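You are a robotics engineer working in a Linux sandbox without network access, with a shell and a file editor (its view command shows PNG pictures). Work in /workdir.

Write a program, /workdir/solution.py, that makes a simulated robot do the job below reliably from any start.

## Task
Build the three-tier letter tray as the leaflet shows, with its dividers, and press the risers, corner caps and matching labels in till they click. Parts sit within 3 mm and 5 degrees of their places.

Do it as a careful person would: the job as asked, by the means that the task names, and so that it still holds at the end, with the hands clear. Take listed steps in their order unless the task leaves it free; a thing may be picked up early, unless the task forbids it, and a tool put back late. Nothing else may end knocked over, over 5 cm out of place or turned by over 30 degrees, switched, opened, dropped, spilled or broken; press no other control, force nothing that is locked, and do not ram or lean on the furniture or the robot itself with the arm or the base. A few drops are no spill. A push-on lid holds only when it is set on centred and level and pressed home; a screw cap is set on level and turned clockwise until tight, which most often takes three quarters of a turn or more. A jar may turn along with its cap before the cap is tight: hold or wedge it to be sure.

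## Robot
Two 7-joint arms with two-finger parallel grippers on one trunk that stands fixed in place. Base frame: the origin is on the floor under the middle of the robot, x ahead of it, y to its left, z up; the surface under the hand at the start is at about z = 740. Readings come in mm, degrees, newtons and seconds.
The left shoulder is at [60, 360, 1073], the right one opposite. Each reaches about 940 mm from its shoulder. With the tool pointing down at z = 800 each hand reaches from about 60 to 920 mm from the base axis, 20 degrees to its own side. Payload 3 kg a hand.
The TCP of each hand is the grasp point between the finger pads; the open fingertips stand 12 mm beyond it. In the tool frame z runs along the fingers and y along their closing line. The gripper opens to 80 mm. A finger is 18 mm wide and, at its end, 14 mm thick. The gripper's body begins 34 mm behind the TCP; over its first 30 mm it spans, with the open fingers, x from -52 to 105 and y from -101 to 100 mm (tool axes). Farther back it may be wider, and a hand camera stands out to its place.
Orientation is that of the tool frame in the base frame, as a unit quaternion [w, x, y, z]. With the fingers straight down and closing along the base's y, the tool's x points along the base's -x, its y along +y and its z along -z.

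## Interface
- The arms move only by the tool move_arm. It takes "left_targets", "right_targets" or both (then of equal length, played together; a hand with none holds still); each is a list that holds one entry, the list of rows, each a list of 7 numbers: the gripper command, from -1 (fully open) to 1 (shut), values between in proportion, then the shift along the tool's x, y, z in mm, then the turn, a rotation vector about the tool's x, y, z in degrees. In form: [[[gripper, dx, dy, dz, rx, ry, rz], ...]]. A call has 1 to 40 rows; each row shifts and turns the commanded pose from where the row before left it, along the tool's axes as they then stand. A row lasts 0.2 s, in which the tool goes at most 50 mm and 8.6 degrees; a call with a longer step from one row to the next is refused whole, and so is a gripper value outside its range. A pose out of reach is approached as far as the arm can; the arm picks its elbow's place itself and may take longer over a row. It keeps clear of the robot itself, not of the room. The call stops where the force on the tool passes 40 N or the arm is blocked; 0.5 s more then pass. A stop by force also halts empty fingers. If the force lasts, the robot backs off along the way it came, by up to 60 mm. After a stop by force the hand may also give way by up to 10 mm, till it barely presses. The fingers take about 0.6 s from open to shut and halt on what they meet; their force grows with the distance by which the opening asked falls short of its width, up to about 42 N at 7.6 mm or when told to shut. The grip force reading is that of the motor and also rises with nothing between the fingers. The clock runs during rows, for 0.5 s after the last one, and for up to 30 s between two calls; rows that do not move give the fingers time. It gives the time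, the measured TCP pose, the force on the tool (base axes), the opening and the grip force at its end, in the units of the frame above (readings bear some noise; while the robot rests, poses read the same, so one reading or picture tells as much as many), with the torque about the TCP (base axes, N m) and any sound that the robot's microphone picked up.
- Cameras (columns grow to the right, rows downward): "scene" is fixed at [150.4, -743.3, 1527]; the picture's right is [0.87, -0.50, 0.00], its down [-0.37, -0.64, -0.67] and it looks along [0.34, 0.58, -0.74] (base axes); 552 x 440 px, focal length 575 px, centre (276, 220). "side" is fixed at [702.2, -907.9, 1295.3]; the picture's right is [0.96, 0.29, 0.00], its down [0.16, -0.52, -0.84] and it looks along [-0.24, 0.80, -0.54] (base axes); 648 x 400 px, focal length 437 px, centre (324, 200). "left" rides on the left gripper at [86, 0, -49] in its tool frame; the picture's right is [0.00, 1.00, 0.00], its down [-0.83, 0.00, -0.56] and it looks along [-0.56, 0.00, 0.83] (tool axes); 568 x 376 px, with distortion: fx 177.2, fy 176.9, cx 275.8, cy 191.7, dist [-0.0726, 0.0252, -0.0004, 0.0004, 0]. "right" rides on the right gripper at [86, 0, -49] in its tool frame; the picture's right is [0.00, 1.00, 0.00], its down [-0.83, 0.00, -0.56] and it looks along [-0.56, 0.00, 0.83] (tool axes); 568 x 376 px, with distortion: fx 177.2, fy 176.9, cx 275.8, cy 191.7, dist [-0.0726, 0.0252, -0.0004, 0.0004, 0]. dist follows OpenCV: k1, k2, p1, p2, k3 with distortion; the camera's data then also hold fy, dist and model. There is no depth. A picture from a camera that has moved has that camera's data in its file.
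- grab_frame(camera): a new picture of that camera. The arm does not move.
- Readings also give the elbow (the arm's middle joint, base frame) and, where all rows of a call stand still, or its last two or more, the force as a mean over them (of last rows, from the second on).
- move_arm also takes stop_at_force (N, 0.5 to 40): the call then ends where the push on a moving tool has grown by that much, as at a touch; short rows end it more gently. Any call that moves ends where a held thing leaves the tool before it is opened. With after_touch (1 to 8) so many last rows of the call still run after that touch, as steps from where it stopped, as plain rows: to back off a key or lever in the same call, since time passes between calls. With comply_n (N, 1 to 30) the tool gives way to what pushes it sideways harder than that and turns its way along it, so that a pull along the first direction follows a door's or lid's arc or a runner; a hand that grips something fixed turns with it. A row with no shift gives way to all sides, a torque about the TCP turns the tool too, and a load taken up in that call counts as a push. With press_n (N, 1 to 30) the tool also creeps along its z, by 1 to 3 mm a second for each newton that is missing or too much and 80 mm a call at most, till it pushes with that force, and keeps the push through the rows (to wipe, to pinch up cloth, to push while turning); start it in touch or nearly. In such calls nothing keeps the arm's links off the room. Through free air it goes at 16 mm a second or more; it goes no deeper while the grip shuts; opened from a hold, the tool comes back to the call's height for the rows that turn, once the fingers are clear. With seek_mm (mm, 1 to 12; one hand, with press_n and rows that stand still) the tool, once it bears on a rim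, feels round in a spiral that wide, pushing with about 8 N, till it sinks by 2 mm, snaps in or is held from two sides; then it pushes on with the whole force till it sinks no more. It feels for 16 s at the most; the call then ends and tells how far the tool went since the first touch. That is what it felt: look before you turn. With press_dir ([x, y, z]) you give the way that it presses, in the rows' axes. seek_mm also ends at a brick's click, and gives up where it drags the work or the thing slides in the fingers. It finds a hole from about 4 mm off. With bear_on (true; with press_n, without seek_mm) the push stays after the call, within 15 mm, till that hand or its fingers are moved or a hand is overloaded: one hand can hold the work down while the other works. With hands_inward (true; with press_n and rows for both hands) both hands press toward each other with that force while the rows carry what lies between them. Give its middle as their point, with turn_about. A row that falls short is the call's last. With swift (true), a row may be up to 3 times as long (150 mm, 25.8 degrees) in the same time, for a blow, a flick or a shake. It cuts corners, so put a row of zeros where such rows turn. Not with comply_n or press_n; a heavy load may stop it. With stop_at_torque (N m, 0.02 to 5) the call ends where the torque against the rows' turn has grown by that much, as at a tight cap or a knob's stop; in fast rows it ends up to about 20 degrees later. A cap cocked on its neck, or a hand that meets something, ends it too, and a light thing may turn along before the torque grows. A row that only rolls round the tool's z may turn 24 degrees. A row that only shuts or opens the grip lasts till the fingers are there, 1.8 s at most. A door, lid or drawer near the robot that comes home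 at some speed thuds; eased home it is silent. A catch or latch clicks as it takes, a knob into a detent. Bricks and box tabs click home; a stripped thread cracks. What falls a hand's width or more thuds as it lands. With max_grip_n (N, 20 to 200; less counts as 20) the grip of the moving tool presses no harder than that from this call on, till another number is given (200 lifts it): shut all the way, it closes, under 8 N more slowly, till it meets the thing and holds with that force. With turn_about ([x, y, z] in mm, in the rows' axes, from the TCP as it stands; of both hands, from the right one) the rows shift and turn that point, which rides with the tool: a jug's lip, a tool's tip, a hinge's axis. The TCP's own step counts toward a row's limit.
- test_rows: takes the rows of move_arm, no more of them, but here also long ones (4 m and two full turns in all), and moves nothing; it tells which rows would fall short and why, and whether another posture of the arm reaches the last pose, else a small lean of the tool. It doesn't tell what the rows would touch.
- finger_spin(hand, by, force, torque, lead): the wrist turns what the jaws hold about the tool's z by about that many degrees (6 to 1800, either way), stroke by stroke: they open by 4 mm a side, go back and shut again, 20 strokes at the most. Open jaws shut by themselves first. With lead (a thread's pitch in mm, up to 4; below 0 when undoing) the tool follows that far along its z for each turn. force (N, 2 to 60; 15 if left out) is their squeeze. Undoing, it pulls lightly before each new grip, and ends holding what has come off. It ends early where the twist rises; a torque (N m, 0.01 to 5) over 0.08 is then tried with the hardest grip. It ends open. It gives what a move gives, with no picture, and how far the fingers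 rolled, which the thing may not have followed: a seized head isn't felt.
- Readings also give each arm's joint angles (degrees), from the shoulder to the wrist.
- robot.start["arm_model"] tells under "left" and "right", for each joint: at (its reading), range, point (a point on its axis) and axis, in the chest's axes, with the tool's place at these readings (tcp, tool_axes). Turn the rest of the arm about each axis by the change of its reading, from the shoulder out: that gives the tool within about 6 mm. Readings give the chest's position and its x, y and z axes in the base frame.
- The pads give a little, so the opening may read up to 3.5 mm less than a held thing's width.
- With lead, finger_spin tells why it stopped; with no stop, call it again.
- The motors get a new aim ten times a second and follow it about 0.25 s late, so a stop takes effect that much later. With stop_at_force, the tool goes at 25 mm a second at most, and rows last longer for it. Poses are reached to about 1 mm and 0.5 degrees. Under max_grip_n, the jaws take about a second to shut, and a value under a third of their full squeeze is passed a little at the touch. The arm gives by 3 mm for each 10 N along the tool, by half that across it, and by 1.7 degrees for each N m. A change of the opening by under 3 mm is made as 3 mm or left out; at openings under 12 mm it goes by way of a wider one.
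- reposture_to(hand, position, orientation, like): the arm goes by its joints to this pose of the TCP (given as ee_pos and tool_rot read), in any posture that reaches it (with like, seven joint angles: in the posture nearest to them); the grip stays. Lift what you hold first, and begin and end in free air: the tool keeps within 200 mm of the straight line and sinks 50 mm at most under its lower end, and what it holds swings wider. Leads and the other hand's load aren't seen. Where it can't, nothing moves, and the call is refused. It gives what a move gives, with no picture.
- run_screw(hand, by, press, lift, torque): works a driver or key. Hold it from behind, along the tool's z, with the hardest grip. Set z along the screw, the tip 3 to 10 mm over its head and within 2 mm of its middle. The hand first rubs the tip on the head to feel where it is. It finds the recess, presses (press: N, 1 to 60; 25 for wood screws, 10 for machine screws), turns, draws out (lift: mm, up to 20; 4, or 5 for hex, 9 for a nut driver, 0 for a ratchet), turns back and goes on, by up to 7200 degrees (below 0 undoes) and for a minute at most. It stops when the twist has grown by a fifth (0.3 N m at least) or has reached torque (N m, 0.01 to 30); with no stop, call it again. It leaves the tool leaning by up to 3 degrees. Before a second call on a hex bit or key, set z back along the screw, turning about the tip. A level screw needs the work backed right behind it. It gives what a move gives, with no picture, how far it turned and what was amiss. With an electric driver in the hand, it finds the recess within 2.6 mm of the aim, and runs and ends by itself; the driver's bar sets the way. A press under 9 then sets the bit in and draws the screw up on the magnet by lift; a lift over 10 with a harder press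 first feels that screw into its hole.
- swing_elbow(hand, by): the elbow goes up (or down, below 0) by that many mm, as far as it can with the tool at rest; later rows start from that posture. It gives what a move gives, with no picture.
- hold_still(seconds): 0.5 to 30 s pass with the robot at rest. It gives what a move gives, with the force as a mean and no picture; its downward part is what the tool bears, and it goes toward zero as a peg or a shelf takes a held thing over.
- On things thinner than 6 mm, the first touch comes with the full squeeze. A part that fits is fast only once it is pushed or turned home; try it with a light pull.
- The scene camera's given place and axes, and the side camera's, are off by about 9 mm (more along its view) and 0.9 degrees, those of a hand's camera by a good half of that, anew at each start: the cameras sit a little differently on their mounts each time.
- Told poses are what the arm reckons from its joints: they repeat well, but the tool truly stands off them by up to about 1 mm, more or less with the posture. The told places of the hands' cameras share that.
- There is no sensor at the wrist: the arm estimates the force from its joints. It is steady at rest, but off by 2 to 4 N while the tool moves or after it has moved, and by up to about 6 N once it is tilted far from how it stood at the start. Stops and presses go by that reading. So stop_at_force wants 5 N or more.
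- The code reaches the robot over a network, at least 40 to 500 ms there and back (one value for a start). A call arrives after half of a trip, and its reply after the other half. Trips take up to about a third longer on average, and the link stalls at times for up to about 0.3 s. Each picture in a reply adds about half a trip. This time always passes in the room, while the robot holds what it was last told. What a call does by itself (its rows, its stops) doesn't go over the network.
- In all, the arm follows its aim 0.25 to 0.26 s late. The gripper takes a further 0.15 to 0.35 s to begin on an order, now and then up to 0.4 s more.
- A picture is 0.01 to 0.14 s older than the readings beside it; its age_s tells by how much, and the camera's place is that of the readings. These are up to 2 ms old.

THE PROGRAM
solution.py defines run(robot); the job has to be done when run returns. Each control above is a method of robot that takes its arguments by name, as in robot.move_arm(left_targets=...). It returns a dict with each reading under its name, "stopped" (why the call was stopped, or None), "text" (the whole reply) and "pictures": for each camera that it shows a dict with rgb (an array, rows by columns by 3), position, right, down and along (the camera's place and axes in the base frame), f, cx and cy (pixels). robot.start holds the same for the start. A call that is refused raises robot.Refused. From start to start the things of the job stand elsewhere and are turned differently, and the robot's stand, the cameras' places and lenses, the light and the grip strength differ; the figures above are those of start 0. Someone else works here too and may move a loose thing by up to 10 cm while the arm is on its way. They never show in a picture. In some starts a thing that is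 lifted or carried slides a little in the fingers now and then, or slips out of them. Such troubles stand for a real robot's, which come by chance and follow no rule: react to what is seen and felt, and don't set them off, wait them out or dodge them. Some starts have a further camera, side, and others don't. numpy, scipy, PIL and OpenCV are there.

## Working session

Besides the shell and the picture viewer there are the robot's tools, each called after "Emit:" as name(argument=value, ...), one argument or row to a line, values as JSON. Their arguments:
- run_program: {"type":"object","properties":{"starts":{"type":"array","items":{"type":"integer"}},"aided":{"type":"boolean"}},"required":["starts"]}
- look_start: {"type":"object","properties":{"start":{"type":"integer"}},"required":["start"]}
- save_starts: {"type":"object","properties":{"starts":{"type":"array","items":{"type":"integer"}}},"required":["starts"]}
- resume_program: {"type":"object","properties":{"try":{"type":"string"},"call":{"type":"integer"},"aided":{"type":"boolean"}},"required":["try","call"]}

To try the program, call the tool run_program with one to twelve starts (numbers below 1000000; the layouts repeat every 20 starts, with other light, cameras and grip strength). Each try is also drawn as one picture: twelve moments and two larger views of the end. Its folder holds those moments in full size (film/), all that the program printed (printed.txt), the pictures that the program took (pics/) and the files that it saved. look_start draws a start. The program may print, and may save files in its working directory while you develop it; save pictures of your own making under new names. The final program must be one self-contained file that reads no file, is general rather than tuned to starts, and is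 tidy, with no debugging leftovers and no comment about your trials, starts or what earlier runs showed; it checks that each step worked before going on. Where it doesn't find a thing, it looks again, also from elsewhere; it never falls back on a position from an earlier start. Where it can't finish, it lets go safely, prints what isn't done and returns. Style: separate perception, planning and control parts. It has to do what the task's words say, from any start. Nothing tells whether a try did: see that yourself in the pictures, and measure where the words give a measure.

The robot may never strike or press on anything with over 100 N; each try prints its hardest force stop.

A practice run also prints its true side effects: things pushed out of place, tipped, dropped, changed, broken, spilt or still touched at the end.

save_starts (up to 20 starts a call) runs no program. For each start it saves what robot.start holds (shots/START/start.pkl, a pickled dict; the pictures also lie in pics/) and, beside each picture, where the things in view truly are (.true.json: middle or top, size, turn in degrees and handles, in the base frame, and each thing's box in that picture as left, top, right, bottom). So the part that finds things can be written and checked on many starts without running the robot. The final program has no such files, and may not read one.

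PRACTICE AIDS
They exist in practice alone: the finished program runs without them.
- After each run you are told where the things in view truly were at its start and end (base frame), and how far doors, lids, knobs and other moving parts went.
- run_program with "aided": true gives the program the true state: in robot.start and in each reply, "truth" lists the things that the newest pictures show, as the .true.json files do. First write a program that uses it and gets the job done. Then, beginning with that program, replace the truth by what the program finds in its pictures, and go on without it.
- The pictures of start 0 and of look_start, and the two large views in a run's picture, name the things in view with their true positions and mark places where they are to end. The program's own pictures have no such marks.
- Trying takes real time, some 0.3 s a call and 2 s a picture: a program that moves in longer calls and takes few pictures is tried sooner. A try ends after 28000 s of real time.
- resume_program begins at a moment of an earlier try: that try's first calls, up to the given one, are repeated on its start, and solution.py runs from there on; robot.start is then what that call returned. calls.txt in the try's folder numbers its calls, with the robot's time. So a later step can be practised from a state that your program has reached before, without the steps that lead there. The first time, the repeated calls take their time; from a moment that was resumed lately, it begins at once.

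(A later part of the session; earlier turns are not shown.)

Emit:
run_program(
  starts=[423,452,460,461,462,463,464,465,466,467,468,469],
  aided=true,
)

```text
start 423: the program ran to its end; ended at 1767 s after 898 calls; force stops 0; side effects: none; picture: runs/034_start423/film.png
truly, at the start (base frame, mm): teal letter tray middle [526.0, -24.0, 756.0], turned -93.0 degrees; orange letter tray middle [647.0, 389.0, 755.0], turned -72.0 degrees; cream letter tray middle [476.0, -473.0, 755.0], turned 113.0 degrees; tray divider middle [589.0, 171.0, 765.0], turned 0.0 degrees; tray divider middle [582.0, -226.0, 765.0], turned 0.0 degrees; aluminium riser middle [386.0, 118.0, 777.0], turned -90.0 degrees; aluminium riser middle [379.0, -172.0, 777.0], turned -90.0 degrees; aluminium riser middle [436.0, 118.0, 777.0], turned -90.0 degrees; aluminium riser middle [429.0, -172.0, 777.0], turned -90.0 degrees; teal label tab middle [384.0, 172.0, 760.0], turned 0.0 degrees; aluminium riser middle [486.0, 118.0, 777.0], turned -90.0 degrees; aluminium riser middle [479.0, -172.0, 777.0], turned -90.0 degrees; aluminium riser middle [536.0, 117.0, 777.0], turned -90.0 degrees; aluminium riser middle [529.0, -172.0, 777.0], turned -90.0 degrees; orange label tab middle [376.0, -226.0, 760.0], turned 0.0 degrees; corner cap middle [552.0, 210.0, 749.0], turned 59.0 degrees
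truly, at the end (base frame, mm): teal letter tray middle [524.0, -23.0, 756.0], turned -94.0 degrees; orange letter tray middle [525.0, -23.0, 829.0], turned -94.0 degrees; cream letter tray middle [525.0, -23.0, 901.0], turned -94.0 degrees; tray divider middle [501.0, -22.0, 909.0], turned -94.0 degrees; tray divider middle [571.0, -27.0, 909.0], turned 86.0 degrees; aluminium riser middle [633.0, 58.0, 795.0], turned 26.0 degrees; aluminium riser middle [634.0, 58.0, 867.0], turned -79.0 degrees; aluminium riser middle [622.0, -117.0, 795.0], turned -78.0 degrees; aluminium riser middle [622.0, -118.0, 867.0], turned 26.0 degrees; teal label tab middle [414.0, -16.0, 762.0], turned -94.0 degrees; aluminium riser middle [438.0, 71.0, 795.0], turned -49.0 degrees; aluminium riser middle [427.0, -105.0, 867.0], turned -79.0 degrees; aluminium riser middle [426.0, -105.0, 795.0], turned -168.0 degrees; aluminium riser middle [438.0, 71.0, 867.0], turned -139.0 degrees; orange label tab middle [415.0, -16.0, 834.0], turned 86.0 degrees; corner cap middle [439.0, 70.0, 918.0], turned 55.0 degrees

start 452: the program ran to its end; ended at 1303 s after 716 calls; force stops 0; side effects: none; picture: runs/034_start452/film.png
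truly, at the start (base frame, mm): teal letter tray middle [461.0, 18.0, 756.0], turned -94.0 degrees; orange letter tray middle [531.0, 455.0, 755.0], turned -140.0 degrees; cream letter tray middle [431.0, -371.0, 755.0], turned -15.0 degrees; tray divider middle [532.0, 222.0, 765.0], turned -1.0 degrees; tray divider middle [528.0, -187.0, 765.0], turned 0.0 degrees; aluminium riser middle [328.0, 172.0, 777.0], turned -91.0 degrees; aluminium riser middle [325.0, -133.0, 777.0], turned -90.0 degrees; aluminium riser middle [378.0, 171.0, 777.0], turned -91.0 degrees; aluminium riser middle [375.0, -133.0, 777.0], turned -90.0 degrees; teal label tab middle [326.0, 226.0, 760.0], turned -1.0 degrees; aluminium riser middle [428.0, 170.0, 777.0], turned -91.0 degrees; aluminium riser middle [425.0, -133.0, 777.0], turned -90.0 degrees; aluminium riser middle [478.0, 169.0, 777.0], turned -91.0 degrees; aluminium riser middle [475.0, -133.0, 777.0], turned -90.0 degrees; orange label tab middle [322.0, -187.0, 760.0], turned 0.0 degrees; corner cap middle [484.0, 257.0, 749.0], turned 141.0 degrees
truly, at the end (base frame, mm): teal letter tray middle [460.0, 23.0, 756.0], turned -98.0 degrees; orange letter tray middle [460.0, 23.0, 829.0], turned -98.0 degrees; cream letter tray middle [460.0, 24.0, 901.0], turned -98.0 degrees; tray divider middle [435.0, 27.0, 909.0], turned -98.0 degrees; tray divider middle [505.0, 18.0, 909.0], turned 82.0 degrees; aluminium riser middle [574.0, 96.0, 795.0], turned 21.0 degrees; aluminium riser middle [356.0, -52.0, 795.0], turned -67.0 degrees; aluminium riser middle [551.0, -78.0, 795.0], turned 22.0 degrees; aluminium riser middle [551.0, -77.0, 867.0], turned 37.0 degrees; teal label tab middle [351.0, 37.0, 762.0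], turned -97.0 degrees; aluminium riser middle [379.0, 122.0, 795.0], turned -97.0 degrees; aluminium riser middle [380.0, 123.0, 867.0], turned -97.0 degrees; aluminium riser middle [574.0, 97.0, 867.0], turned -172.0 degrees; aluminium riser middle [356.0, -52.0, 867.0], turned -113.0 degrees; orange label tab middle [351.0, 38.0, 834.0], turned 83.0 degrees; corner cap middle [574.0, 97.0, 918.0], turned 73.0 degrees

start 460: the program ran to its end; ended at 1258 s after 605 calls; force stops 0; side effects: none; picture: runs/034_start460/film.png
truly, at the start (base frame, mm): teal letter tray middle [540.0, -30.0, 756.0], turned -90.0 degrees; orange letter tray middle [617.0, 400.0, 755.0], turned 33.0 degrees; cream letter tray middle [451.0, -414.0, 755.0], turned -173.0 degrees; tray divider middle [578.0, 177.0, 765.0], turned 0.0 degrees; tray divider middle [578.0, -237.0, 765.0], turned 0.0 degrees; aluminium riser middle [375.0, 123.0, 777.0], turned -90.0 degrees; aluminium riser middle [375.0, -183.0, 777.0], turned -90.0 degrees; aluminium riser middle [425.0, 123.0, 777.0], turned -90.0 degrees; aluminium riser middle [425.0, -183.0, 777.0], turned -90.0 degrees; teal label tab middle [372.0, 177.0, 760.0], turned 0.0 degrees; aluminium riser middle [475.0, 123.0, 777.0], turned -90.0 degrees; aluminium riser middle [475.0, -183.0, 777.0], turned -90.0 degrees; aluminium riser middle [525.0, 123.0, 777.0], turned -90.0 degrees; aluminium riser middle [525.0, -183.0, 777.0], turned -90.0 degrees; orange label tab middle [372.0, -237.0, 760.0], turned 0.0 degrees; corner cap middle [575.0, 123.0, 756.0], turned -90.0 degrees
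truly, at the end (base frame, mm): teal letter tray middle [540.0, -30.0, 756.0], turned -90.0 degrees; orange letter tray middle [540.0, -30.0, 829.0], turned -90.0 degrees; cream letter tray middle [540.0, -30.0, 901.0], turned -90.0 degrees; tray divider middle [515.0, -31.0, 909.0], turned -90.0 degrees; tray divider middle [585.0, -30.0, 909.0], turned 90.0 degrees; aluminium riser middle [643.0, 58.0, 795.0], turned 29.0 degrees; aluminium riser middle [643.0, 58.0, 867.0], turned -91.0 degrees; aluminium riser middle [447.0, 58.0, 795.0], turned -45.0 degrees; aluminium riser middle [643.0, -118.0, 867.0], turned -90.0 degrees; teal label tab middle [429.0, -30.0, 762.0], turned -90.0 degrees; aluminium riser middle [447.0, 58.0, 867.0], turned 179.0 degrees; aluminium riser middle [447.0, -118.0, 795.0], turned -60.0 degrees; aluminium riser middle [447.0, -118.0, 867.0], turned 164.0 degrees; aluminium riser middle [643.0, -118.0, 795.0], turned 44.0 degrees; orange label tab middle [430.0, -30.0, 834.0], turned 90.0 degrees; corner cap middle [447.0, 57.0, 918.0], turned -60.0 degrees

start 461: the program ran to its end; ended at 4249 s after 3090 calls; force stops 0; side effects: none; picture: runs/034_start461/film.png
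truly, at the start (base frame, mm): teal letter tray middle [490.0, 20.0, 756.0], turned -90.0 degrees; orange letter tray middle [466.0, 447.0, 755.0], turned -110.0 degrees; cream letter tray middle [506.0, -344.0, 755.0], turned -84.0 degrees; tray divider middle [528.0, 227.0, 765.0], turned 0.0 degrees; tray divider middle [528.0, -187.0, 765.0], turned 0.0 degrees; aluminium riser middle [325.0, 173.0, 777.0], turned -90.0 degrees; aluminium riser middle [325.0, -133.0, 777.0], turned -90.0 degrees; aluminium riser middle [375.0, 173.0, 777.0], turned -90.0 degrees; aluminium riser middle [375.0, -133.0, 777.0], turned -90.0 degrees; teal label tab middle [322.0, 227.0, 760.0], turned 0.0 degrees; aluminium riser middle [425.0, 173.0, 777.0], turned -90.0 degrees; aluminium riser middle [425.0, -133.0, 777.0], turned -90.0 degrees; aluminium riser middle [475.0, 173.0, 777.0], turned -90.0 degrees; aluminium riser middle [475.0, -133.0, 777.0], turned -90.0 degrees; orange label tab middle [322.0, -187.0, 760.0], turned 0.0 degrees; corner cap middle [445.0, 278.0, 749.0], turned 25.0 degrees
truly, at the end (base frame, mm): teal letter tray middle [498.0, 31.0, 756.0], turned -95.0 degrees; orange letter tray middle [509.0, 31.0, 829.0], turned 85.0 degrees; cream letter tray middle [506.0, -344.0, 755.0], turned -84.0 degrees; tray divider middle [528.0, 227.0, 765.0], turned 0.0 degrees; tray divider middle [528.0, -187.0, 765.0], turned 0.0 degrees; aluminium riser middle [608.0, 110.0, 795.0], turned -110.0 degrees; aluminium riser middle [609.0, 111.0, 867.0], turned -79.0 degrees; aluminium riser middle [413.0, 127.0, 795.0], turned -65.0 degrees; aluminium riser middle [594.0, -65.0, 867.0], turned -95.0 degrees; teal label tab middle [388.0, 40.0, 762.0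], turned -95.0 degrees; aluminium riser middle [425.0, 173.0, 777.0], turned -90.0 degrees; aluminium riser middle [398.0, -49.0, 795.0], turned -66.0 degrees; aluminium riser middle [475.0, 173.0, 777.0], turned -90.0 degrees; aluminium riser middle [593.0, -65.0, 795.0], turned 40.0 degrees; orange label tab middle [340.0, -497.0, 754.0], turned 90.0 degrees; corner cap middle [445.0, 278.0, 749.0], turned 25.0 degrees
Not finished, because the orange label could not be fitted. Left to fit: orange label, riser, riser, cream tray, cap, cap, cream label, cap, cap, divider, divider

start 462: the program ran to its end; ended at 1173 s after 661 calls; force stops 0; side effects: none; picture: runs/034_start462/film.png
truly, at the start (base frame, mm): teal letter tray middle [490.0, 70.0, 756.0], turned -90.0 degrees; orange letter tray middle [507.0, 461.0, 755.0], turned -162.0 degrees; cream letter tray middle [503.0, -370.0, 755.0], turned 7.0 degrees; tray divider middle [534.0, 269.0, 765.0], turned -4.0 degrees; tray divider middle [528.0, -137.0, 765.0], turned 0.0 degrees; aluminium riser middle [327.0, 229.0, 777.0], turned -94.0 degrees; aluminium riser middle [325.0, -83.0, 777.0], turned -90.0 degrees; aluminium riser middle [377.0, 225.0, 777.0], turned -94.0 degrees; aluminium riser middle [375.0, -83.0, 777.0], turned -90.0 degrees; teal label tab middle [328.0, 283.0, 760.0], turned -4.0 degrees; aluminium riser middle [427.0, 222.0, 777.0], turned -94.0 degrees; aluminium riser middle [425.0, -83.0, 777.0], turned -90.0 degrees; aluminium riser middle [477.0, 218.0, 777.0], turned -94.0 degrees; aluminium riser middle [475.0, -83.0, 777.0], turned -90.0 degrees; orange label tab middle [322.0, -137.0, 760.0], turned 0.0 degrees; corner cap middle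 [527.0, 215.0, 756.0], turned -94.0 degrees
truly, at the end (base frame, mm): teal letter tray middle [489.0, 70.0, 756.0], turned -90.0 degrees; orange letter tray middle [489.0, 70.0, 829.0], turned -90.0 degrees; cream letter tray middle [489.0, 70.0, 901.0], turned -90.0 degrees; tray divider middle [465.0, 70.0, 909.0], turned -90.0 degrees; tray divider middle [535.0, 70.0, 909.0], turned 90.0 degrees; aluminium riser middle [592.0, 157.0, 795.0], turned 45.0 degrees; aluminium riser middle [395.0, -18.0, 795.0], turned -133.0 degrees; aluminium riser middle [396.0, 158.0, 795.0], turned -61.0 degrees; aluminium riser middle [592.0, -18.0, 867.0], turned -92.0 degrees; teal label tab middle [378.0, 70.0, 762.0], turned -90.0 degrees; aluminium riser middle [593.0, 158.0, 867.0], turned -29.0 degrees; aluminium riser middle [397.0, 159.0, 867.0], turned -90.0 degrees; aluminium riser middle [591.0, -19.0, 795.0], turned -90.0 degrees; aluminium riser middle [396.0, -17.0, 867.0], turned -15.0 degrees; orange label tab middle [379.0, 71.0, 834.0], turned 90.0 degrees; corner cap middle [397.0, 158.0, 918.0], turned -15.0 degrees

start 463: the program ran to its end; ended at 1719 s after 915 calls; force stops 0; side effects: none; picture: runs/034_start463/film.png
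truly, at the start (base frame, mm): teal letter tray middle [527.0, -24.0, 756.0], turned -93.0 degrees; orange letter tray middle [647.0, 389.0, 755.0], turned -72.0 degrees; cream letter tray middle [476.0, -473.0, 755.0], turned 113.0 degrees; tray divider middle [589.0, 171.0, 765.0], turned 0.0 degrees; tray divider middle [582.0, -226.0, 765.0], turned 0.0 degrees; aluminium riser middle [386.0, 119.0, 777.0], turned -90.0 degrees; aluminium riser middle [380.0, -172.0, 777.0], turned -90.0 degrees; aluminium riser middle [436.0, 118.0, 777.0], turned -90.0 degrees; aluminium riser middle [430.0, -172.0, 777.0], turned -90.0 degrees; teal label tab middle [383.0, 173.0, 760.0], turned 0.0 degrees; aluminium riser middle [486.0, 118.0, 777.0], turned -90.0 degrees; aluminium riser middle [480.0, -172.0, 777.0], turned -90.0 degrees; aluminium riser middle [536.0, 117.0, 777.0], turned -90.0 degrees; aluminium riser middle [530.0, -172.0, 777.0], turned -90.0 degrees; orange label tab middle [376.0, -226.0, 760.0], turned 0.0 degrees; corner cap middle [552.0, 211.0, 749.0], turned 59.0 degrees
truly, at the end (base frame, mm): teal letter tray middle [523.0, -18.0, 756.0], turned -95.0 degrees; orange letter tray middle [523.0, -18.0, 829.0], turned -95.0 degrees; cream letter tray middle [523.0, -19.0, 901.0], turned -95.0 degrees; tray divider middle [567.0, -23.0, 909.0], turned -95.0 degrees; tray divider middle [498.0, -17.0, 909.0], turned 85.0 degrees; aluminium riser middle [633.0, 60.0, 795.0], turned -109.0 degrees; aluminium riser middle [634.0, 60.0, 867.0], turned 54.0 degrees; aluminium riser middle [617.0, -116.0, 795.0], turned -66.0 degrees; aluminium riser middle [618.0, -116.0, 867.0], turned -111.0 degrees; teal label tab middle [413.0, -8.0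, 762.0], turned -95.0 degrees; aluminium riser middle [438.0, 78.0, 795.0], turned -94.0 degrees; aluminium riser middle [439.0, 78.0, 867.0], turned 10.0 degrees; aluminium riser middle [422.0, -97.0, 795.0], turned -110.0 degrees; aluminium riser middle [422.0, -97.0, 867.0], turned -171.0 degrees; orange label tab middle [413.0, -8.0, 834.0], turned 85.0 degrees; corner cap middle [438.0, 77.0, 918.0], turned -22.0 degrees

start 464: the program ran to its end; ended at 1204 s after 631 calls; force stops 0; side effects: none; picture: runs/034_start464/film.png
truly, at the start (base frame, mm): teal letter tray middle [490.0, 70.0, 756.0], turned -90.0 degrees; orange letter tray middle [493.0, 456.0, 755.0], turned -92.0 degrees; cream letter tray middle [458.0, -336.0, 755.0], turned -7.0 degrees; tray divider middle [534.0, 260.0, 765.0], turned 1.0 degrees; tray divider middle [528.0, -137.0, 765.0], turned 0.0 degrees; aluminium riser middle [332.0, 202.0, 777.0], turned -89.0 degrees; aluminium riser middle [325.0, -83.0, 777.0], turned -90.0 degrees; aluminium riser middle [382.0, 203.0, 777.0], turned -89.0 degrees; aluminium riser middle [375.0, -83.0, 777.0], turned -90.0 degrees; teal label tab middle [328.0, 256.0, 760.0], turned 1.0 degrees; aluminium riser middle [432.0, 204.0, 777.0], turned -89.0 degrees; aluminium riser middle [425.0, -83.0, 777.0], turned -90.0 degrees; aluminium riser middle [482.0, 205.0, 777.0], turned -89.0 degrees; aluminium riser middle [475.0, -83.0, 777.0], turned -90.0 degrees; orange label tab middle [322.0, -137.0, 760.0], turned 0.0 degrees; corner cap middle [524.0, 325.0, 749.0], turned -96.0 degrees
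truly, at the end (base frame, mm): teal letter tray middle [487.0, 64.0, 756.0], turned -87.0 degrees; orange letter tray middle [487.0, 65.0, 829.0], turned -87.0 degrees; cream letter tray middle [487.0, 64.0, 901.0], turned -87.0 degrees; tray divider middle [533.0, 66.0, 909.0], turned -87.0 degrees; tray divider middle [463.0, 63.0, 909.0], turned 93.0 degrees; aluminium riser middle [586.0, 157.0, 795.0], turned 48.0 degrees; aluminium riser middle [586.0, 158.0, 867.0], turned -117.0 degrees; aluminium riser middle [594.0, -19.0, 795.0], turned 136.0 degrees; aluminium riser middle [594.0, -18.0, 867.0], turned 46.0 degrees; teal label tab middle [376.0, 59.0, 762.0], turned -87.0 degrees; aluminium riser middle [398.0, -28.0, 795.0], turned -88.0 degrees; aluminium riser middle [390.0, 148.0, 867.0], turned -86.0 degrees; aluminium riser middle [390.0, 148.0, 795.0], turned -58.0 degrees; aluminium riser middle [398.0, -28.0, 867.0], turned -117.0 degrees; orange label tab middle [377.0, 59.0, 834.0], turned 93.0 degrees; corner cap middle [586.0, 157.0, 918.0], turned -33.0 degrees

start 465: the program ran to its end; ended at 1360 s after 623 calls; force stops 0; side effects: none; picture: runs/034_start465/film.png
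truly, at the start (base frame, mm): teal letter tray middle [490.0, 20.0, 756.0], turned -90.0 degrees; orange letter tray middle [478.0, 436.0, 755.0], turned 33.0 degrees; cream letter tray middle [410.0, -366.0, 755.0], turned -74.0 degrees; tray divider middle [534.0, 208.0, 765.0], turned -2.0 degrees; tray divider middle [528.0, -187.0, 765.0], turned 0.0 degrees; aluminium riser middle [330.0, 161.0, 777.0], turned -92.0 degrees; aluminium riser middle [325.0, -133.0, 777.0], turned -90.0 degrees; aluminium riser middle [380.0, 159.0, 777.0], turned -92.0 degrees; aluminium riser middle [375.0, -133.0, 777.0], turned -90.0 degrees; teal label tab middle [328.0, 215.0, 760.0], turned -2.0 degrees; aluminium riser middle [429.0, 158.0, 777.0], turned -92.0 degrees; aluminium riser middle [425.0, -133.0, 777.0], turned -90.0 degrees; aluminium riser middle [479.0, 156.0, 777.0], turned -92.0 degrees; aluminium riser middle [475.0, -133.0, 777.0], turned -90.0 degrees; orange label tab middle [322.0, -187.0, 760.0], turned 0.0 degrees; corner cap middle [440.0, 257.0, 749.0], turned -40.0 degrees
truly, at the end (base frame, mm): teal letter tray middle [487.0, 22.0, 756.0], turned -91.0 degrees; orange letter tray middle [488.0, 22.0, 829.0], turned -91.0 degrees; cream letter tray middle [488.0, 22.0, 901.0], turned -91.0 degrees; tray divider middle [533.0, 21.0, 909.0], turned -91.0 degrees; tray divider middle [463.0, 22.0, 909.0], turned 89.0 degrees; aluminium riser middle [592.0, 108.0, 795.0], turned -107.0 degrees; aluminium riser middle [593.0, 108.0, 867.0], turned -47.0 degrees; aluminium riser middle [589.0, -68.0, 795.0], turned -91.0 degrees; aluminium riser middle [589.0, -68.0, 867.0], turned 44.0 degrees; teal label tab middle [377.0, 24.0, 762.0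], turned -91.0 degrees; aluminium riser middle [396.0, 112.0, 795.0], turned -105.0 degrees; aluminium riser middle [397.0, 112.0, 867.0], turned -91.0 degrees; aluminium riser middle [393.0, -64.0, 795.0], turned -136.0 degrees; aluminium riser middle [393.0, -64.0, 867.0], turned 179.0 degrees; orange label tab middle [377.0, 24.0, 834.0], turned 89.0 degrees; corner cap middle [589.0, -68.0, 918.0], turned 4.0 degrees

start 466: the program ran to its end; ended at 1334 s after 660 calls; force stops 0; side effects: none; picture: runs/034_start466/film.png
truly, at the start (base frame, mm): teal letter tray middle [490.0, 20.0, 756.0], turned -87.0 degrees; orange letter tray middle [504.0, 479.0, 755.0], turned 130.0 degrees; cream letter tray middle [439.0, -376.0, 755.0], turned 74.0 degrees; tray divider middle [527.0, 230.0, 765.0], turned 1.0 degrees; tray divider middle [528.0, -187.0, 765.0], turned 0.0 degrees; aluminium riser middle [325.0, 174.0, 777.0], turned -89.0 degrees; aluminium riser middle [325.0, -133.0, 777.0], turned -90.0 degrees; aluminium riser middle [375.0, 174.0, 777.0], turned -89.0 degrees; aluminium riser middle [375.0, -133.0, 777.0], turned -90.0 degrees; teal label tab middle [321.0, 228.0, 760.0], turned 1.0 degrees; aluminium riser middle [425.0, 175.0, 777.0], turned -89.0 degrees; aluminium riser middle [425.0, -133.0, 777.0], turned -90.0 degrees; aluminium riser middle [475.0, 175.0, 777.0], turned -89.0 degrees; aluminium riser middle [475.0, -133.0, 777.0], turned -90.0 degrees; orange label tab middle [322.0, -187.0, 760.0], turned 0.0 degrees; corner cap middle [454.0, 285.0, 749.0], turned 38.0 degrees
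truly, at the end (base frame, mm): teal letter tray middle [489.0, 21.0, 756.0], turned -87.0 degrees; orange letter tray middle [490.0, 21.0, 829.0], turned -87.0 degrees; cream letter tray middle [490.0, 21.0, 901.0], turned -87.0 degrees; tray divider middle [465.0, 20.0, 909.0], turned -87.0 degrees; tray divider middle [535.0, 24.0, 909.0], turned 93.0 degrees; aluminium riser middle [589.0, 114.0, 795.0], turned 32.0 degrees; aluminium riser middle [589.0, 114.0, 867.0], turned -72.0 degrees; aluminium riser middle [393.0, 105.0, 795.0], turned -58.0 degrees; aluminium riser middle [597.0, -62.0, 867.0], turned -89.0 degrees; teal label tab middle [379.0, 16.0, 762.0], turned -88.0 degrees; aluminium riser middle [393.0, 105.0, 867.0], turned -148.0 degrees; aluminium riser middle [401.0, -71.0, 795.0], turned -133.0 degrees; aluminium riser middle [401.0, -71.0, 867.0], turned -178.0 degrees; aluminium riser middle [596.0, -62.0, 795.0], turned 32.0 degrees; orange label tab middle [380.0, 16.0, 834.0], turned 93.0 degrees; corner cap middle [393.0, 105.0, 918.0], turned -50.0 degrees

start 467: the program ran to its end; ended at 1219 s after 661 calls; force stops 0; side effects: none; picture: runs/034_start467/film.png
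truly, at the start (base frame, mm): teal letter tray middle [485.0, -39.0, 756.0], turned -91.0 degrees; orange letter tray middle [587.0, 362.0, 755.0], turned 69.0 degrees; cream letter tray middle [487.0, -444.0, 755.0], turned 92.0 degrees; tray divider middle [528.0, 177.0, 765.0], turned 0.0 degrees; tray divider middle [528.0, -237.0, 765.0], turned 0.0 degrees; aluminium riser middle [325.0, 123.0, 777.0], turned -90.0 degrees; aluminium riser middle [325.0, -183.0, 777.0], turned -90.0 degrees; aluminium riser middle [375.0, 123.0, 777.0], turned -90.0 degrees; aluminium riser middle [375.0, -183.0, 777.0], turned -90.0 degrees; teal label tab middle [322.0, 177.0, 760.0], turned 0.0 degrees; aluminium riser middle [425.0, 123.0, 777.0], turned -90.0 degrees; aluminium riser middle [425.0, -183.0, 777.0], turned -90.0 degrees; aluminium riser middle [475.0, 123.0, 777.0], turned -90.0 degrees; aluminium riser middle [475.0, -183.0, 777.0], turned -90.0 degrees; orange label tab middle [322.0, -237.0, 760.0], turned 0.0 degrees; corner cap middle [525.0, 123.0, 756.0], turned -90.0 degrees
truly, at the end (base frame, mm): teal letter tray middle [484.0, -41.0, 756.0], turned -90.0 degrees; orange letter tray middle [484.0, -41.0, 829.0], turned -90.0 degrees; cream letter tray middle [484.0, -42.0, 901.0], turned -90.0 degrees; tray divider middle [459.0, -42.0, 909.0], turned -90.0 degrees; tray divider middle [529.0, -42.0, 909.0], turned 90.0 degrees; aluminium riser middle [588.0, 47.0, 795.0], turned 29.0 degrees; aluminium riser middle [588.0, 46.0, 867.0], turned -45.0 degrees; aluminium riser middle [392.0, 48.0, 795.0], turned -90.0 degrees; aluminium riser middle [587.0, -129.0, 795.0], turned -75.0 degrees; teal label tab middle [374.0, -40.0, 762.0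], turned -90.0 degrees; aluminium riser middle [391.0, -129.0, 867.0], turned 150.0 degrees; aluminium riser middle [391.0, -128.0, 795.0], turned -151.0 degrees; aluminium riser middle [392.0, 47.0, 867.0], turned -150.0 degrees; aluminium riser middle [587.0, -130.0, 867.0], turned -16.0 degrees; orange label tab middle [374.0, -41.0, 834.0], turned 90.0 degrees; corner cap middle [392.0, 47.0, 918.0], turned -30.0 degrees

start 468: the program ran to its end; ended at 1603 s after 885 calls; force stops 0; side effects: none; picture: runs/034_start468/film.png
truly, at the start (base frame, mm): teal letter tray middle [490.0, 70.0, 756.0], turned -90.0 degrees; orange letter tray middle [511.0, 505.0, 755.0], turned 71.0 degrees; cream letter tray middle [427.0, -389.0, 755.0], turned 121.0 degrees; tray divider middle [528.0, 277.0, 765.0], turned 0.0 degrees; tray divider middle [528.0, -137.0, 765.0], turned 0.0 degrees; aluminium riser middle [325.0, 223.0, 777.0], turned -90.0 degrees; aluminium riser middle [325.0, -83.0, 777.0], turned -90.0 degrees; aluminium riser middle [375.0, 223.0, 777.0], turned -90.0 degrees; aluminium riser middle [375.0, -83.0, 777.0], turned -90.0 degrees; teal label tab middle [322.0, 277.0, 760.0], turned 0.0 degrees; aluminium riser middle [425.0, 223.0, 777.0], turned -90.0 degrees; aluminium riser middle [425.0, -83.0, 777.0], turned -90.0 degrees; aluminium riser middle [475.0, 223.0, 777.0], turned -90.0 degrees; aluminium riser middle [475.0, -83.0, 777.0], turned -90.0 degrees; orange label tab middle [322.0, -137.0, 760.0], turned 0.0 degrees; corner cap middle [508.0, 322.0, 749.0], turned -95.0 degrees
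truly, at the end (base frame, mm): teal letter tray middle [531.0, 46.0, 756.0], turned -89.0 degrees; orange letter tray middle [532.0, 46.0, 829.0], turned -89.0 degrees; cream letter tray middle [532.0, 45.0, 901.0], turned -89.0 degrees; tray divider middle [507.0, 45.0, 909.0], turned -89.0 degrees; tray divider middle [577.0, 45.0, 909.0], turned 91.0 degrees; aluminium riser middle [636.0, -41.0, 795.0], turned 44.0 degrees; aluminium riser middle [634.0, 135.0, 867.0], turned -103.0 degrees; aluminium riser middle [440.0, -43.0, 867.0], turned -59.0 degrees; aluminium riser middle [440.0, -43.0, 795.0], turned -15.0 degrees; teal label tab middle [421.0, 45.0, 762.0], turned -89.0 degrees; aluminium riser middle [636.0, -41.0, 867.0], turned 151.0 degrees; aluminium riser middle [634.0, 135.0, 795.0], turned 44.0 degrees; aluminium riser middle [438.0, 133.0, 867.0], turned -132.0 degrees; aluminium riser middle [438.0, 133.0, 795.0], turned -59.0 degrees; orange label tab middle [422.0, 44.0, 834.0], turned 91.0 degrees; corner cap middle [636.0, -42.0, 918.0], turned 175.0 degrees

start 469: the program ran to its end; ended at 1192 s after 653 calls; force stops 0; side effects: none; picture: runs/034_start469/film.png
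truly, at the start (base frame, mm): teal letter tray middle [490.0, -30.0, 756.0], turned -90.0 degrees; orange letter tray middle [457.0, 380.0, 755.0], turned 120.0 degrees; cream letter tray middle [470.0, -436.0, 755.0], turned -2.0 degrees; tray divider middle [529.0, 162.0, 765.0], turned -2.0 degrees; tray divider middle [528.0, -237.0, 765.0], turned 0.0 degrees; aluminium riser middle [324.0, 115.0, 777.0], turned -92.0 degrees; aluminium riser middle [325.0, -183.0, 777.0], turned -90.0 degrees; aluminium riser middle [374.0, 113.0, 777.0], turned -92.0 degrees; aluminium riser middle [375.0, -183.0, 777.0], turned -90.0 degrees; teal label tab middle [323.0, 169.0, 760.0], turned -2.0 degrees; aluminium riser middle [424.0, 112.0, 777.0], turned -92.0 degrees; aluminium riser middle [425.0, -183.0, 777.0], turned -90.0 degrees; aluminium riser middle [474.0, 110.0, 777.0], turned -92.0 degrees; aluminium riser middle [475.0, -183.0, 777.0], turned -90.0 degrees; orange label tab middle [322.0, -237.0, 760.0], turned 0.0 degrees; corner cap middle [524.0, 109.0, 756.0], turned -92.0 degrees
truly, at the end (base frame, mm): teal letter tray middle [486.0, -29.0, 756.0], turned -90.0 degrees; orange letter tray middle [487.0, -29.0, 829.0], turned -90.0 degrees; cream letter tray middle [487.0, -29.0, 901.0], turned -90.0 degrees; tray divider middle [532.0, -29.0, 909.0], turned -90.0 degrees; tray divider middle [462.0, -29.0, 909.0], turned 90.0 degrees; aluminium riser middle [590.0, 59.0, 795.0], turned 30.0 degrees; aluminium riser middle [590.0, 59.0, 867.0], turned -76.0 degrees; aluminium riser middle [589.0, -117.0, 795.0], turned -75.0 degrees; aluminium riser middle [590.0, -117.0, 867.0], turned 44.0 degrees; teal label tab middle [376.0, -29.0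, 762.0], turned -90.0 degrees; aluminium riser middle [394.0, 59.0, 795.0], turned 60.0 degrees; aluminium riser middle [394.0, 60.0, 867.0], turned -135.0 degrees; aluminium riser middle [393.0, -117.0, 795.0], turned 75.0 degrees; aluminium riser middle [394.0, -116.0, 867.0], turned 180.0 degrees; orange label tab middle [377.0, -28.0, 834.0], turned 90.0 degrees; corner cap middle [395.0, 60.0, 918.0], turned 180.0 degrees
```

```bash
cd /workdir && python lg.py -q runs/034_start* | cut -c1-330 | head -80; grep -h "endheight\|ENDS" runs/034_*/log.txt | awk '{printf "%s ", $3} END {print ""}'
```

```text
== runs/034_start423
[457] cream label l l12 w4  !![466]the_part_slipped_out_of_the_fingers F0.34@509,91,751 F0.03@524,-100,901 F0.22@436,30,906 F0.08@586,162,765 F0.45@508,90,752 F0.18@453,197,757 F0.28@408,-249,754 F0.35@424,-5,895 F0.0@614,169,759 F0.11@603,37,895
[662] cream label l l24 w34  t769.4 SETDOWN t767.5 F0.68@504,269,743
[690] cream label l l0 w47 HAND t752.5 t0.7 p*-0.7 OK
[790] divider l l0 w2  t22.4 t22.5 t-0.6 p:-0.6 t0.0 p:0.0 t0.0 p:0.0 OK
[853] divider r l0 w2  t21.8 t1.1 p:-1.2 t0.0 p:0.0 t0.0 p:0.0 OK
== runs/034_start452
[450] cream label l l12 w4  t6.7 p:6.5 t7.0 p:6.9 t6.8 p:6.6 t5.1 p*0.2 OK
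[587] divider l l0 w2  t-0.7 p:-0.9 t0.0 p:0.0 t0.0 p:0.0 OK
[626] divider r l0 w2  !![636]the_part_slipped_out_of_the_fingers F0.81@415,-130,756
[661] divider r l0 w37 HAND t766.9 t-0.8 p:-0.9 t0.0 p:0.0 t0.0 p:0.0 OK
== runs/034_start460
[536] divider l l0 w2  t-0.1 p:0.6 t0.0 p:0.0 t0.0 p:0.0 OK
[571] divider r l0 w2  t-1.2 p:-1.3 t0.0 p:0.0 t0.0 p:0.0 OK
== runs/034_start461
[129] cap r l0 w6  SETDOWN t764.1
[204] teal label l l0 w4  t6.5 p:6.5 t1.7 p*0.2 OK
[397] orange label r l0 w4  t11.1 p:11.1 t7.8 p:7.9 t6.7 p:6.6 t7.0 p:6.8 t6.8 p:6.7 t6.9 p:6.8 t6.9 p:6.8 t7.2 p:7.1 t7.6 p:7.4 t7.3 p:7.1 t7.4 p:7.2 t6.8 p:6.7 t6.8 p:6.7 t6.5 p:6.4 !![595]does_not_find_its_seat SETDOWN t765.2 F0.88@352,-491,754
[611] orange label r l0 w4  t11.0 p:11.0 t7.6 p:7.5 t7.3 p:7.2 t7.6 p:7.3 t7.4 p:7.4 t7.5 p:7.4 t7.6 p:7.4 t7.7 p:7.5 t7.7 p:7.4 t7.7 p:7.4 t7.4 p:7.3 t7.5 p:7.4 t7.7 p:7.5 t6.8 p:6.7 !![802]does_not_find_its_seat SETDOWN t765.8 F0.77@358,-495,754
[818] orange label r l0 w4  t11.7 p:11.7 t8.3 p:8.2 t6.9 p:6.8 t7.0 p:6.8 t7.0 p:6.8 t7.1 p:7.0 t7.0 p:6.9 t6.9 p:6.8 t7.3 p:7.1 t7.2 p:7.1 t7.4 p:7.3 t7.4 p:7.2 t7.4 p:7.3 t7.4 p:7.2 !![1014]does_not_find_its_seat SETDOWN t765.2 F0.77@533,-490,754
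[1030] orange label r l0 w4  t10.9 p:10.8 t7.4 p:7.3 t7.2 p:7.1 t7.5 p:7.5 t6.8 p:6.7 t6.8 p:6.9 t6.9 p:6.8 t6.9 p:6.8 t6.6 p:6.5 t6.9 p:6.8 t6.6 p:6.6 t6.9 p:6.9 t7.1 p:7.0 t7.1 p:7.1 !![1242]does_not_find_its_seat SETDOWN t765.7 F0.86@359,-498,754
[1258] orange label r l0 w4  t12.0 p:11.9 t8.6 p:8.5 t6.9 p:6.8 t7.0 p:6.9 t7.2 p:7.2 t7.2 p:7.2 t7.5 p:7.5 t8.2 p:8.2 t6.8 p:6.7 t6.7 p:6.7 t6.7 p:6.5 t6.5 p:6.3 t6.8 p:6.7 t6.6 p:6.5 !![1465]does_not_find_its_seat SETDOWN t764.6 F0.71@541,-500,754
[1481] orange label r l0 w4  t10.7 p:10.7 t7.3 p:7.2 t7.5 p:7.4 t7.5 p:7.3 t7.4 p:7.3 t7.5 p:7.4 t7.4 p:7.3 t7.2 p:7.1 t7.5 p:7.4 t7.7 p:7.5 t6.6 p:6.5 t6.7 p:6.5 t7.1 p:7.0 t7.2 p:7.1 !![1688]does_not_find_its_seat SETDOWN t765.7 F0.85@359,-484,754
[1704] orange label r l0 w4  t12.0 p:12.0 t8.5 p:8.3 t7.1 p:7.0 t7.0 p:6.9 t7.1 p:7.1 t7.2 p:7.0 t7.3 p:7.2 t7.1 p:7.0 t7.2 p:7.0 t7.8 p:7.6 t7.1 p:7.0 t7.2 p:7.1 t7.5 p:7.4 t7.2 p:7.1 !![1929]does_not_find_its_seat SETDOWN t765.4 F0.79@537,-499,754
[1945] orange label r l0 w4  t11.3 p:11.1 t7.6 p:7.5 t7.7 p:7.6 t7.0 p:7.0 t7.1 p:7.0 t6.9 p:6.7 t7.0 p:6.8 t7.1 p:6.8 t6.8 p:6.7 t7.1 p:7.2 t6.9 p:6.8 t7.2 p:7.0 t7.0 p:6.8 t7.1 p:7.0 !![2141]does_not_find_its_seat SETDOWN t765.8 F0.9@353,-491,754
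[2157] orange label r l12 w4  t11.1 p:11.0 t7.5 p:7.4 t7.6 p:7.5 t7.6 p:7.5 t7.7 p:7.6 t6.9 p:6.8 t6.8 p:6.8 t6.6 p:6.5 t6.8 p:6.7 t6.8 p:6.6 t6.7 p:6.6 t7.0 p:6.9 t6.9 p:6.8 t7.0 p:6.9 !![2364]does_not_find_its_seat SETDOWN t767.0 F0.89@336,-430,754
[2380] orange label r l0 w4  t10.4 p:10.3 t7.2 p:7.2 t7.2 p:7.1 t7.3 p:7.2 t7.3 p:7.2 t7.3 p:7.1 t7.3 p:7.2 t7.0 p:6.9 t7.4 p:7.4 t7.3 p:7.2 t7.3 p:7.2 t7.3 p:7.2 t7.3 p:7.2 t7.5 p:7.3 !![2580]does_not_find_its_seat SETDOWN t765.7 F0.7@539,-486,754
[2596] orange label r l0 w4  t12.3 p:12.2 t8.9 p:8.8 t6.9 p:6.8 t7.2 p:7.2 t7.5 p:7.5 t7.8 p:7.7 t7.1 p:6.9 t1.8 p:1.7 p:1.6 p:1.6 t1.6 p:1.5 p:1.4 p:1.7 t2.0 p:1.8 p:1.9 p:1.8 t1.8 p:1.6 p:1.7 p:1.6 t2.0 p:1.9 p:1.8 p:1.7 t1.4 p:1.4 p:1.2 p:1.4 t2.1 p:1.9 p:1.9 p:1.5 !![2823]does_not_find_its_seat SETDOWN t766.8 F0.84@532,-490,
[2838] orange label r l0 w4  t11.6 p:11.6 t8.1 p:8.0 t7.0 p:6.9 t7.1 p:7.0 t3.1 p:3.0 p:2.9 p:2.9 p:2.9 t3.3 p:3.2 p:3.1 p:3.0 p:3.0 t3.1 p:3.0 p:2.9 p:2.9 p:2.9 t3.2 p:3.2 p:3.1 p:2.9 p:2.9 t3.3 p:3.2 p:3.0 p:3.0 p:3.0 t3.3 p:3.2 p:3.2 p:3.2 p:3.2 t3.8 p:3.6 t7.8 p:7.7 t6.9 p:6.9 t7.6 p:7.5 !![3074]does_not_find_its_seat !![307
== runs/034_start462
[55] cap r l12 w17  !![57]is_not_where_it_was
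[79] cap r l24 w17  SETDOWN t764.5
[588] divider l l0 w2  t-0.3 p:-0.6 t0.0 p:0.0 t0.0 p:0.0 OK
[627] divider r l0 w2  t2.3 p:0.4 t0.0 p:0.0 t0.0 p:0.0 OK
== runs/034_start463
[595] divider r l0 w2  t2.6 p:0.9 t0.0 p:0.0 t0.0 p:0.0 OK
[653] divider l l0 w2  t23.5 t17.7 t21.0 t20.7 t20.7 t15.5 t16.9 t19.3 t22.5 t20.9 t19.6 t20.0 t18.4 t18.7 !![846]does_not_find_its_seat SETDOWN t800.0 F0.89@438,328,742
[863] divider l l0 w37 HAND t752.1 t-0.0 p:-0.1 t0.0 p:0.0 t0.0 p:0.0 OK
== runs/034_start464
[104] teal label l l0 w4  t8.2 p:8.2 t6.6 p:0.6 p*-0.8 OK
[557] divider r l0 w2  t0.6 p:0.3 t0.0 p:0.0 t0.0 p:0.0 OK
[596] divider l l0 w2  t0.6 p:0.2 t0.0 p:0.0 t0.0 p:0.0 OK
== runs/034_start465
[553] divider r l0 w2  t-0.0 p:-0.1 t0.0 p:0.0 t0.0 p:0.0 OK
[590] divider l l0 w2  t0.1 p:0.0 t0.0 p:0.0 t0.0 p:0.0 OK
== runs/034_start466
[75] cap l l14 w17  SETDOWN t757.4
[586] divider l l0 w2  t-0.2 p:-0.2 t0.0 p:0.0 t0.0 p:0.0 OK
[622] divider r l0 w2  t1.4 p:1.1 t0.0 p:0.0 t0.0 p:0.0 OK
== runs/034_start467
[420] cream label l l0 w4  !![430]the_part_slipped_out_of_the_fingers F0.65@471,118,757
[452] cream label l l0 w27  t766.7 SETDOWN t752.3 F0.79@380,269,743
[482] cream label l l0 w47 HAND t752.7 t6.3 p:0.3 p*-0.8 OK
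[586] divider l l0 w2  t-0.7 p:-1.2 t0.0 p:0.0 t0.0 p:0.0 OK
[623] divider r l0 w2  t0.2 p:0.2 t0.0 p:0.0 t0.0 p:0.0 OK
== runs/034_start468
 !![157]SLID_4_True_[-0._17.]
[160] cap r l36 w17  SETDOWN t766.0
[184] cap r l12 w17  SETDOWN t755.5 !![219]SLID_3_True_[_-0._-18.]
[691] cap r l0 w6 HAND t1.1 p*-0.4 OK
[734] divider l l0 w2  t0.8 p:0.8 t0.0 p:0.0 t0.0 p:0.0 OK !![788]SLID_4_True_[-2._19.]
[791] divider r l0 w2  SETDOWN t775.4 F0.72@422,-394,742 !![813]no_plan !![827]SLID_3_True_[_3._-16.]
[831] divider r l0 w37 HAND t752.3 t-0.1 p:-0.1 t0.0 p:0.0 t0.0 p:0.0 OK
== runs/034_start469
[47] cap r l24 w17  SETDOWN t764.2
[535] cap l l24 w17  !![537]is_not_where_it_was
[581] divider r l0 w2  t0.3 p:-0.1 t0.0 p:0.0 t0.0 p:0.0 OK
[620] divider l l0 w2  t-0.2 p:-0.5 t0.0 p:0.0 t0.0 p:0.0 OK
0.6 0.6 True 0.6 0.5 True 0.5 0.5 True 0.6 0.3 True 0.5 0.4 True 0.6 0.5 True 0.6 0.6 True 0.6 0.8 True 0.9 1.2 True 1.3 1.6 True 0.4 0.7 True 0.3 0.0 True 0.7 0.5 True 0.5 0.4 True 0.7 0.6 True 0.8 0.8 True 0.4 0.4 True 0.5 0.4 True 1.0 0.7 True 0.7 0.7 True 0.4 0.3 True 0.9 1.0 True 
```

```bash
cd /workdir && grep -n "orange tray" runs/034_start461/log.txt | head -30 | cut -c1-200
```

```text
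68:[309] PICK orange tray [461. 386. 740.] left hd -17 lean 0 w 2.8 cost 0.7  cpu 119
69:[311]   refit orange tray [ 0.01  0.22  0.    0.    0.   -0.1 ] 0.67 246
71:[324]   held orange tray [ 0.07  0.07 -0.06 -0.05 -0.05 -0.03] 0.42 93 0.94 True
77:[340] DONE orange tray
82:[354]   refit orange tray [-0.36  0.01  0.    0.    0.    0.04] 0.63 149
86:[365]   refit orange tray [ 0.72  0.4   0.    0.    0.   -0.19] 0.62 303
92:[378]   refit orange tray [-1.   -0.29  0.    0.    0.    0.05] 0.82 281
96:[394]   refit orange tray [0.61 0.31 0.   0.   0.   0.24] 0.79 384
102:[408]   refit orange tray [ 0.44 -0.2   0.    0.    0.   -0.09] 0.73 329
106:[421]   refit orange tray [0.11 0.38 0.   0.   0.   0.03] 0.73 289
110:[434]   refit orange tray [-0.17  0.08  0.    0.    0.   -0.04] 0.72 285
114:[450]   refit orange tray [ 0.35 -0.02  0.    0.    0.   -0.02] 0.70 276
118:[464]   refit orange tray [-0.2   0.17  0.    0.    0.    0.  ] 0.73 289
122:[476]   refit orange tray [ 0.1  -0.23  0.    0.    0.   -0.01] 0.75 296
126:[492]   refit orange tray [ 0.01  0.11  0.    0.    0.   -0.03] 0.71 280
130:[508]   refit orange tray [ 0.06  0.27  0.    0.    0.   -0.02] 0.71 275
134:[522]   refit orange tray [-0.05  0.13  0.    0.    0.   -0.03] 0.74 284
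138:[533]   refit orange tray [-0.16 -0.09  0.    0.    0.    0.01] 0.73 284
142:[545]   refit orange tray [ 0.25  0.49  0.    0.    0.   -0.02] 0.71 275
146:[561]   refit orange tray [ 0.09 -0.17  0.    0.    0.   -0.05] 0.72 277
150:[574]   refit orange tray [-0.3   0.17  0.    0.    0.   -0.03] 0.73 281
154:[586]   refit orange tray [ 0.09 -0.08  0.    0.    0.   -0.02] 0.74 287
165:[621]   refit orange tray [ 0.26  0.34  0.    0.    0.   -0.02] 0.72 332
169:[634]   refit orange tray [-0.08 -0.04  0.    0.    0.   -0.  ] 0.70 280
173:[645]   refit orange tray [ 0.02  0.06  0.    0.    0.   -0.01] 0.73 288
177:[657]   refit orange tray [-0.11 -0.13  0.    0.    0.   -0.01] 0.72 287
181:[673]   refit orange tray [ 0.05  0.1   0.    0.    0.   -0.03] 0.71 284
185:[684]   refit orange tray [ 0.36  0.38  0.    0.    0.   -0.02] 0.71 280
189:[696]   refit orange tray [-0.22 -0.09  0.    0.    0.    0.02] 0.70 277
193:[712]   refit orange tray [ 0.26  0.19  0.    0.    0.   -0.05] 0.71 277
```

```bash
cd /workdir && sed -n 1,80p runs/034_start461/log.txt | cut -c1-170 | grep -v "inhand\|touch\|press"
```

```text
[44]   cap 0.82 [ 321.16 -221.4   747.31] tilt 0 yaw 0
[54]   cap 0.45 [445.8  277.66 747.3 ] tilt 0 yaw 0
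[64]   cap 0.72 [515.39 -78.78 751.23] tilt 180 yaw 0
[106]   cap 0.81 [ 321.35 -221.96  747.36] tilt 0 yaw 0
[116]   cap 0.82 [445.43 277.4  747.35] tilt 0 yaw 0
[126]   cap 0.76 [515.59 -78.84 751.21] tilt 180 yaw 0
[129] PICK cap [516. -79. 751.] right hd 90 lean 0 w 6.3 cost 3.2  cpu 88
[131]   cap 0.93 [515.59 -78.98 751.21] tilt 180 yaw 0
[136]   closed 6.3 [-0.18 -0.11 -0.39]
[137] SETDOWN cap [ 340. -290.  752.]
[144]   test right hand would fall short: row 4, 5 (row 4: joint 1, 7 at its end (1 is at the shoulder); short by 5.0 mm and 4.0 degrees; another posture of the arm reach
[151]   cap 0.8 [ 339.04 -289.13  751.13] tilt 180 yaw 0
[154] PICK riser [325. 172. 754.] left hd -150 lean 0 w 13.1 cost 0.8  cpu 92
[156]   refit rack [ 0.45  0.43  0.    0.    0.   -0.13] 0.78 948
[161]   closed 13.3 [ 0.07 -0.35 -0.6 ]
[164]   held riser [-0.06  0.   -0.5   0.01  0.56 -0.  ] 0.83 146 0.83 True
[164]   refit teal tray [ 0.6   0.36  0.    0.    0.   -0.15] 0.90 196
[171]   # ['heard: snap']
[175]   refit teal tray [-0.11  1.55  0.    0.    0.   -0.87] 0.85 391
[175] DONE riser
[178] PICK riser [ 475. -133.  754.] right hd 30 lean 0 w 13.1 cost 0.9  cpu 98
[180]   refit rack [-0.33  0.3   0.    0.    0.    0.04] 0.79 945
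[185]   closed 13.3 [ 0.19 -0.38 -0.5 ]
[188]   held riser [-0.16  0.01 -0.43  0.    0.21 -0.  ] 0.84 124 0.84 True
[188]   refit teal tray [-0.25 -0.29  0.    0.    0.    0.05] 0.89 323
[197]   # ['heard: snap']
[201]   refit teal tray [ 0.52 -0.54  0.    0.    0.    0.27] 0.83 515
[201] DONE riser
[204] PICK teal label [322. 227. 746.] left hd 0 lean 0 w 4.1 cost 0.7  cpu 103
[206]   refit rack [-0.68 -0.39  0.    0.    0.   -0.03] 0.95 928
[216]   closed 4.4 [-0.05  0.05  0.  ]
[219]   held teal label [ 0.58  0.14  0.77 -0.1   0.19  0.06] 0.54 104 0.67 True
[219]   refit teal tray [-1.14  0.11  0.    0.    0.   -0.03] 0.80 334
[230]   held teal label [-1.05  0.06 -1.03 -0.08 -1.    0.01] 0.49 93 0.63 True
[230]   refit teal tray [0.28 0.17 0.   0.   0.   0.02] 0.75 270
[241]   # ['heard: snap']
[245]   refit teal tray [-0.28  0.24  0.    0.    0.   -0.07] 0.69 429
[245] DONE teal label
[248] PICK riser [375. 173. 754.] left hd -150 lean 0 w 13.1 cost 0.0  cpu 109
[250]   refit rack [ 0.75  0.46  0.    0.    0.   -0.06] 0.75 847
[258]   closed 13.3 [ 0.1  -0.45  0.3 ]
[261]   held riser [-0.21  0.02 -0.49 -0.    0.15 -0.  ] 0.75 126 0.78 True
[261]   refit teal tray [ 0.1  -0.22  0.    0.    0.   -0.06] 0.78 242
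[273]   # ['heard: snap']
[277]   refit teal tray [ 0.19  0.18  0.    0.    0.   -0.02] 0.75 328
[277] DONE riser
[280] PICK riser [ 425. -133.  754.] right hd 30 lean 0 w 13.1 cost 0.0  cpu 115
[282]   refit rack [ 0.04 -0.05  0.    0.    0.   -0.05] 0.83 1045
[287]   closed 13.3 [-0.03 -0.07 -1.6 ]
[290]   held riser [-0.17  0.01 -0.39  0.    0.14  0.  ] 0.89 131 0.89 True
[290]   refit teal tray [-0.59 -0.53  0.    0.    0.    0.13] 0.77 402
[302]   # ['heard: snap']
[306]   refit teal tray [ 0.05 -0.43  0.    0.    0.    0.03] 0.78 526
[306] DONE riser
[309] PICK orange tray [461. 386. 740.] left hd -17 lean 0 w 2.8 cost 0.7  cpu 119
[311]   refit orange tray [ 0.01  0.22  0.    0.    0.   -0.1 ] 0.67 246
[321]   closed 3.0 [ 0.92 -0.34  0.2 ]
[324]   held orange tray [ 0.07  0.07 -0.06 -0.05 -0.05 -0.03] 0.42 93 0.94 True
[324]   refit teal tray [ 0.89 -0.17  0.    0.    0.   -0.16] 0.81 260
[340]   refit teal tray [ 0.24 -0.43  0.    0.    0.    0.01] 0.73 294
[340]   level [-0.26 -0.21  0.62  0.66] 0.78
[340] DONE orange tray
[343] PICK riser [ 325. -133.  754.] left hd -180 lean 0 w 13.1 cost 1.8  cpu 126
[345]   refit rack [ 0.73 -0.43  0.    0.    0.   -0.14] 0.76 664
[351]   closed 13.3 [-0.13  0.31  0.4 ]
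```

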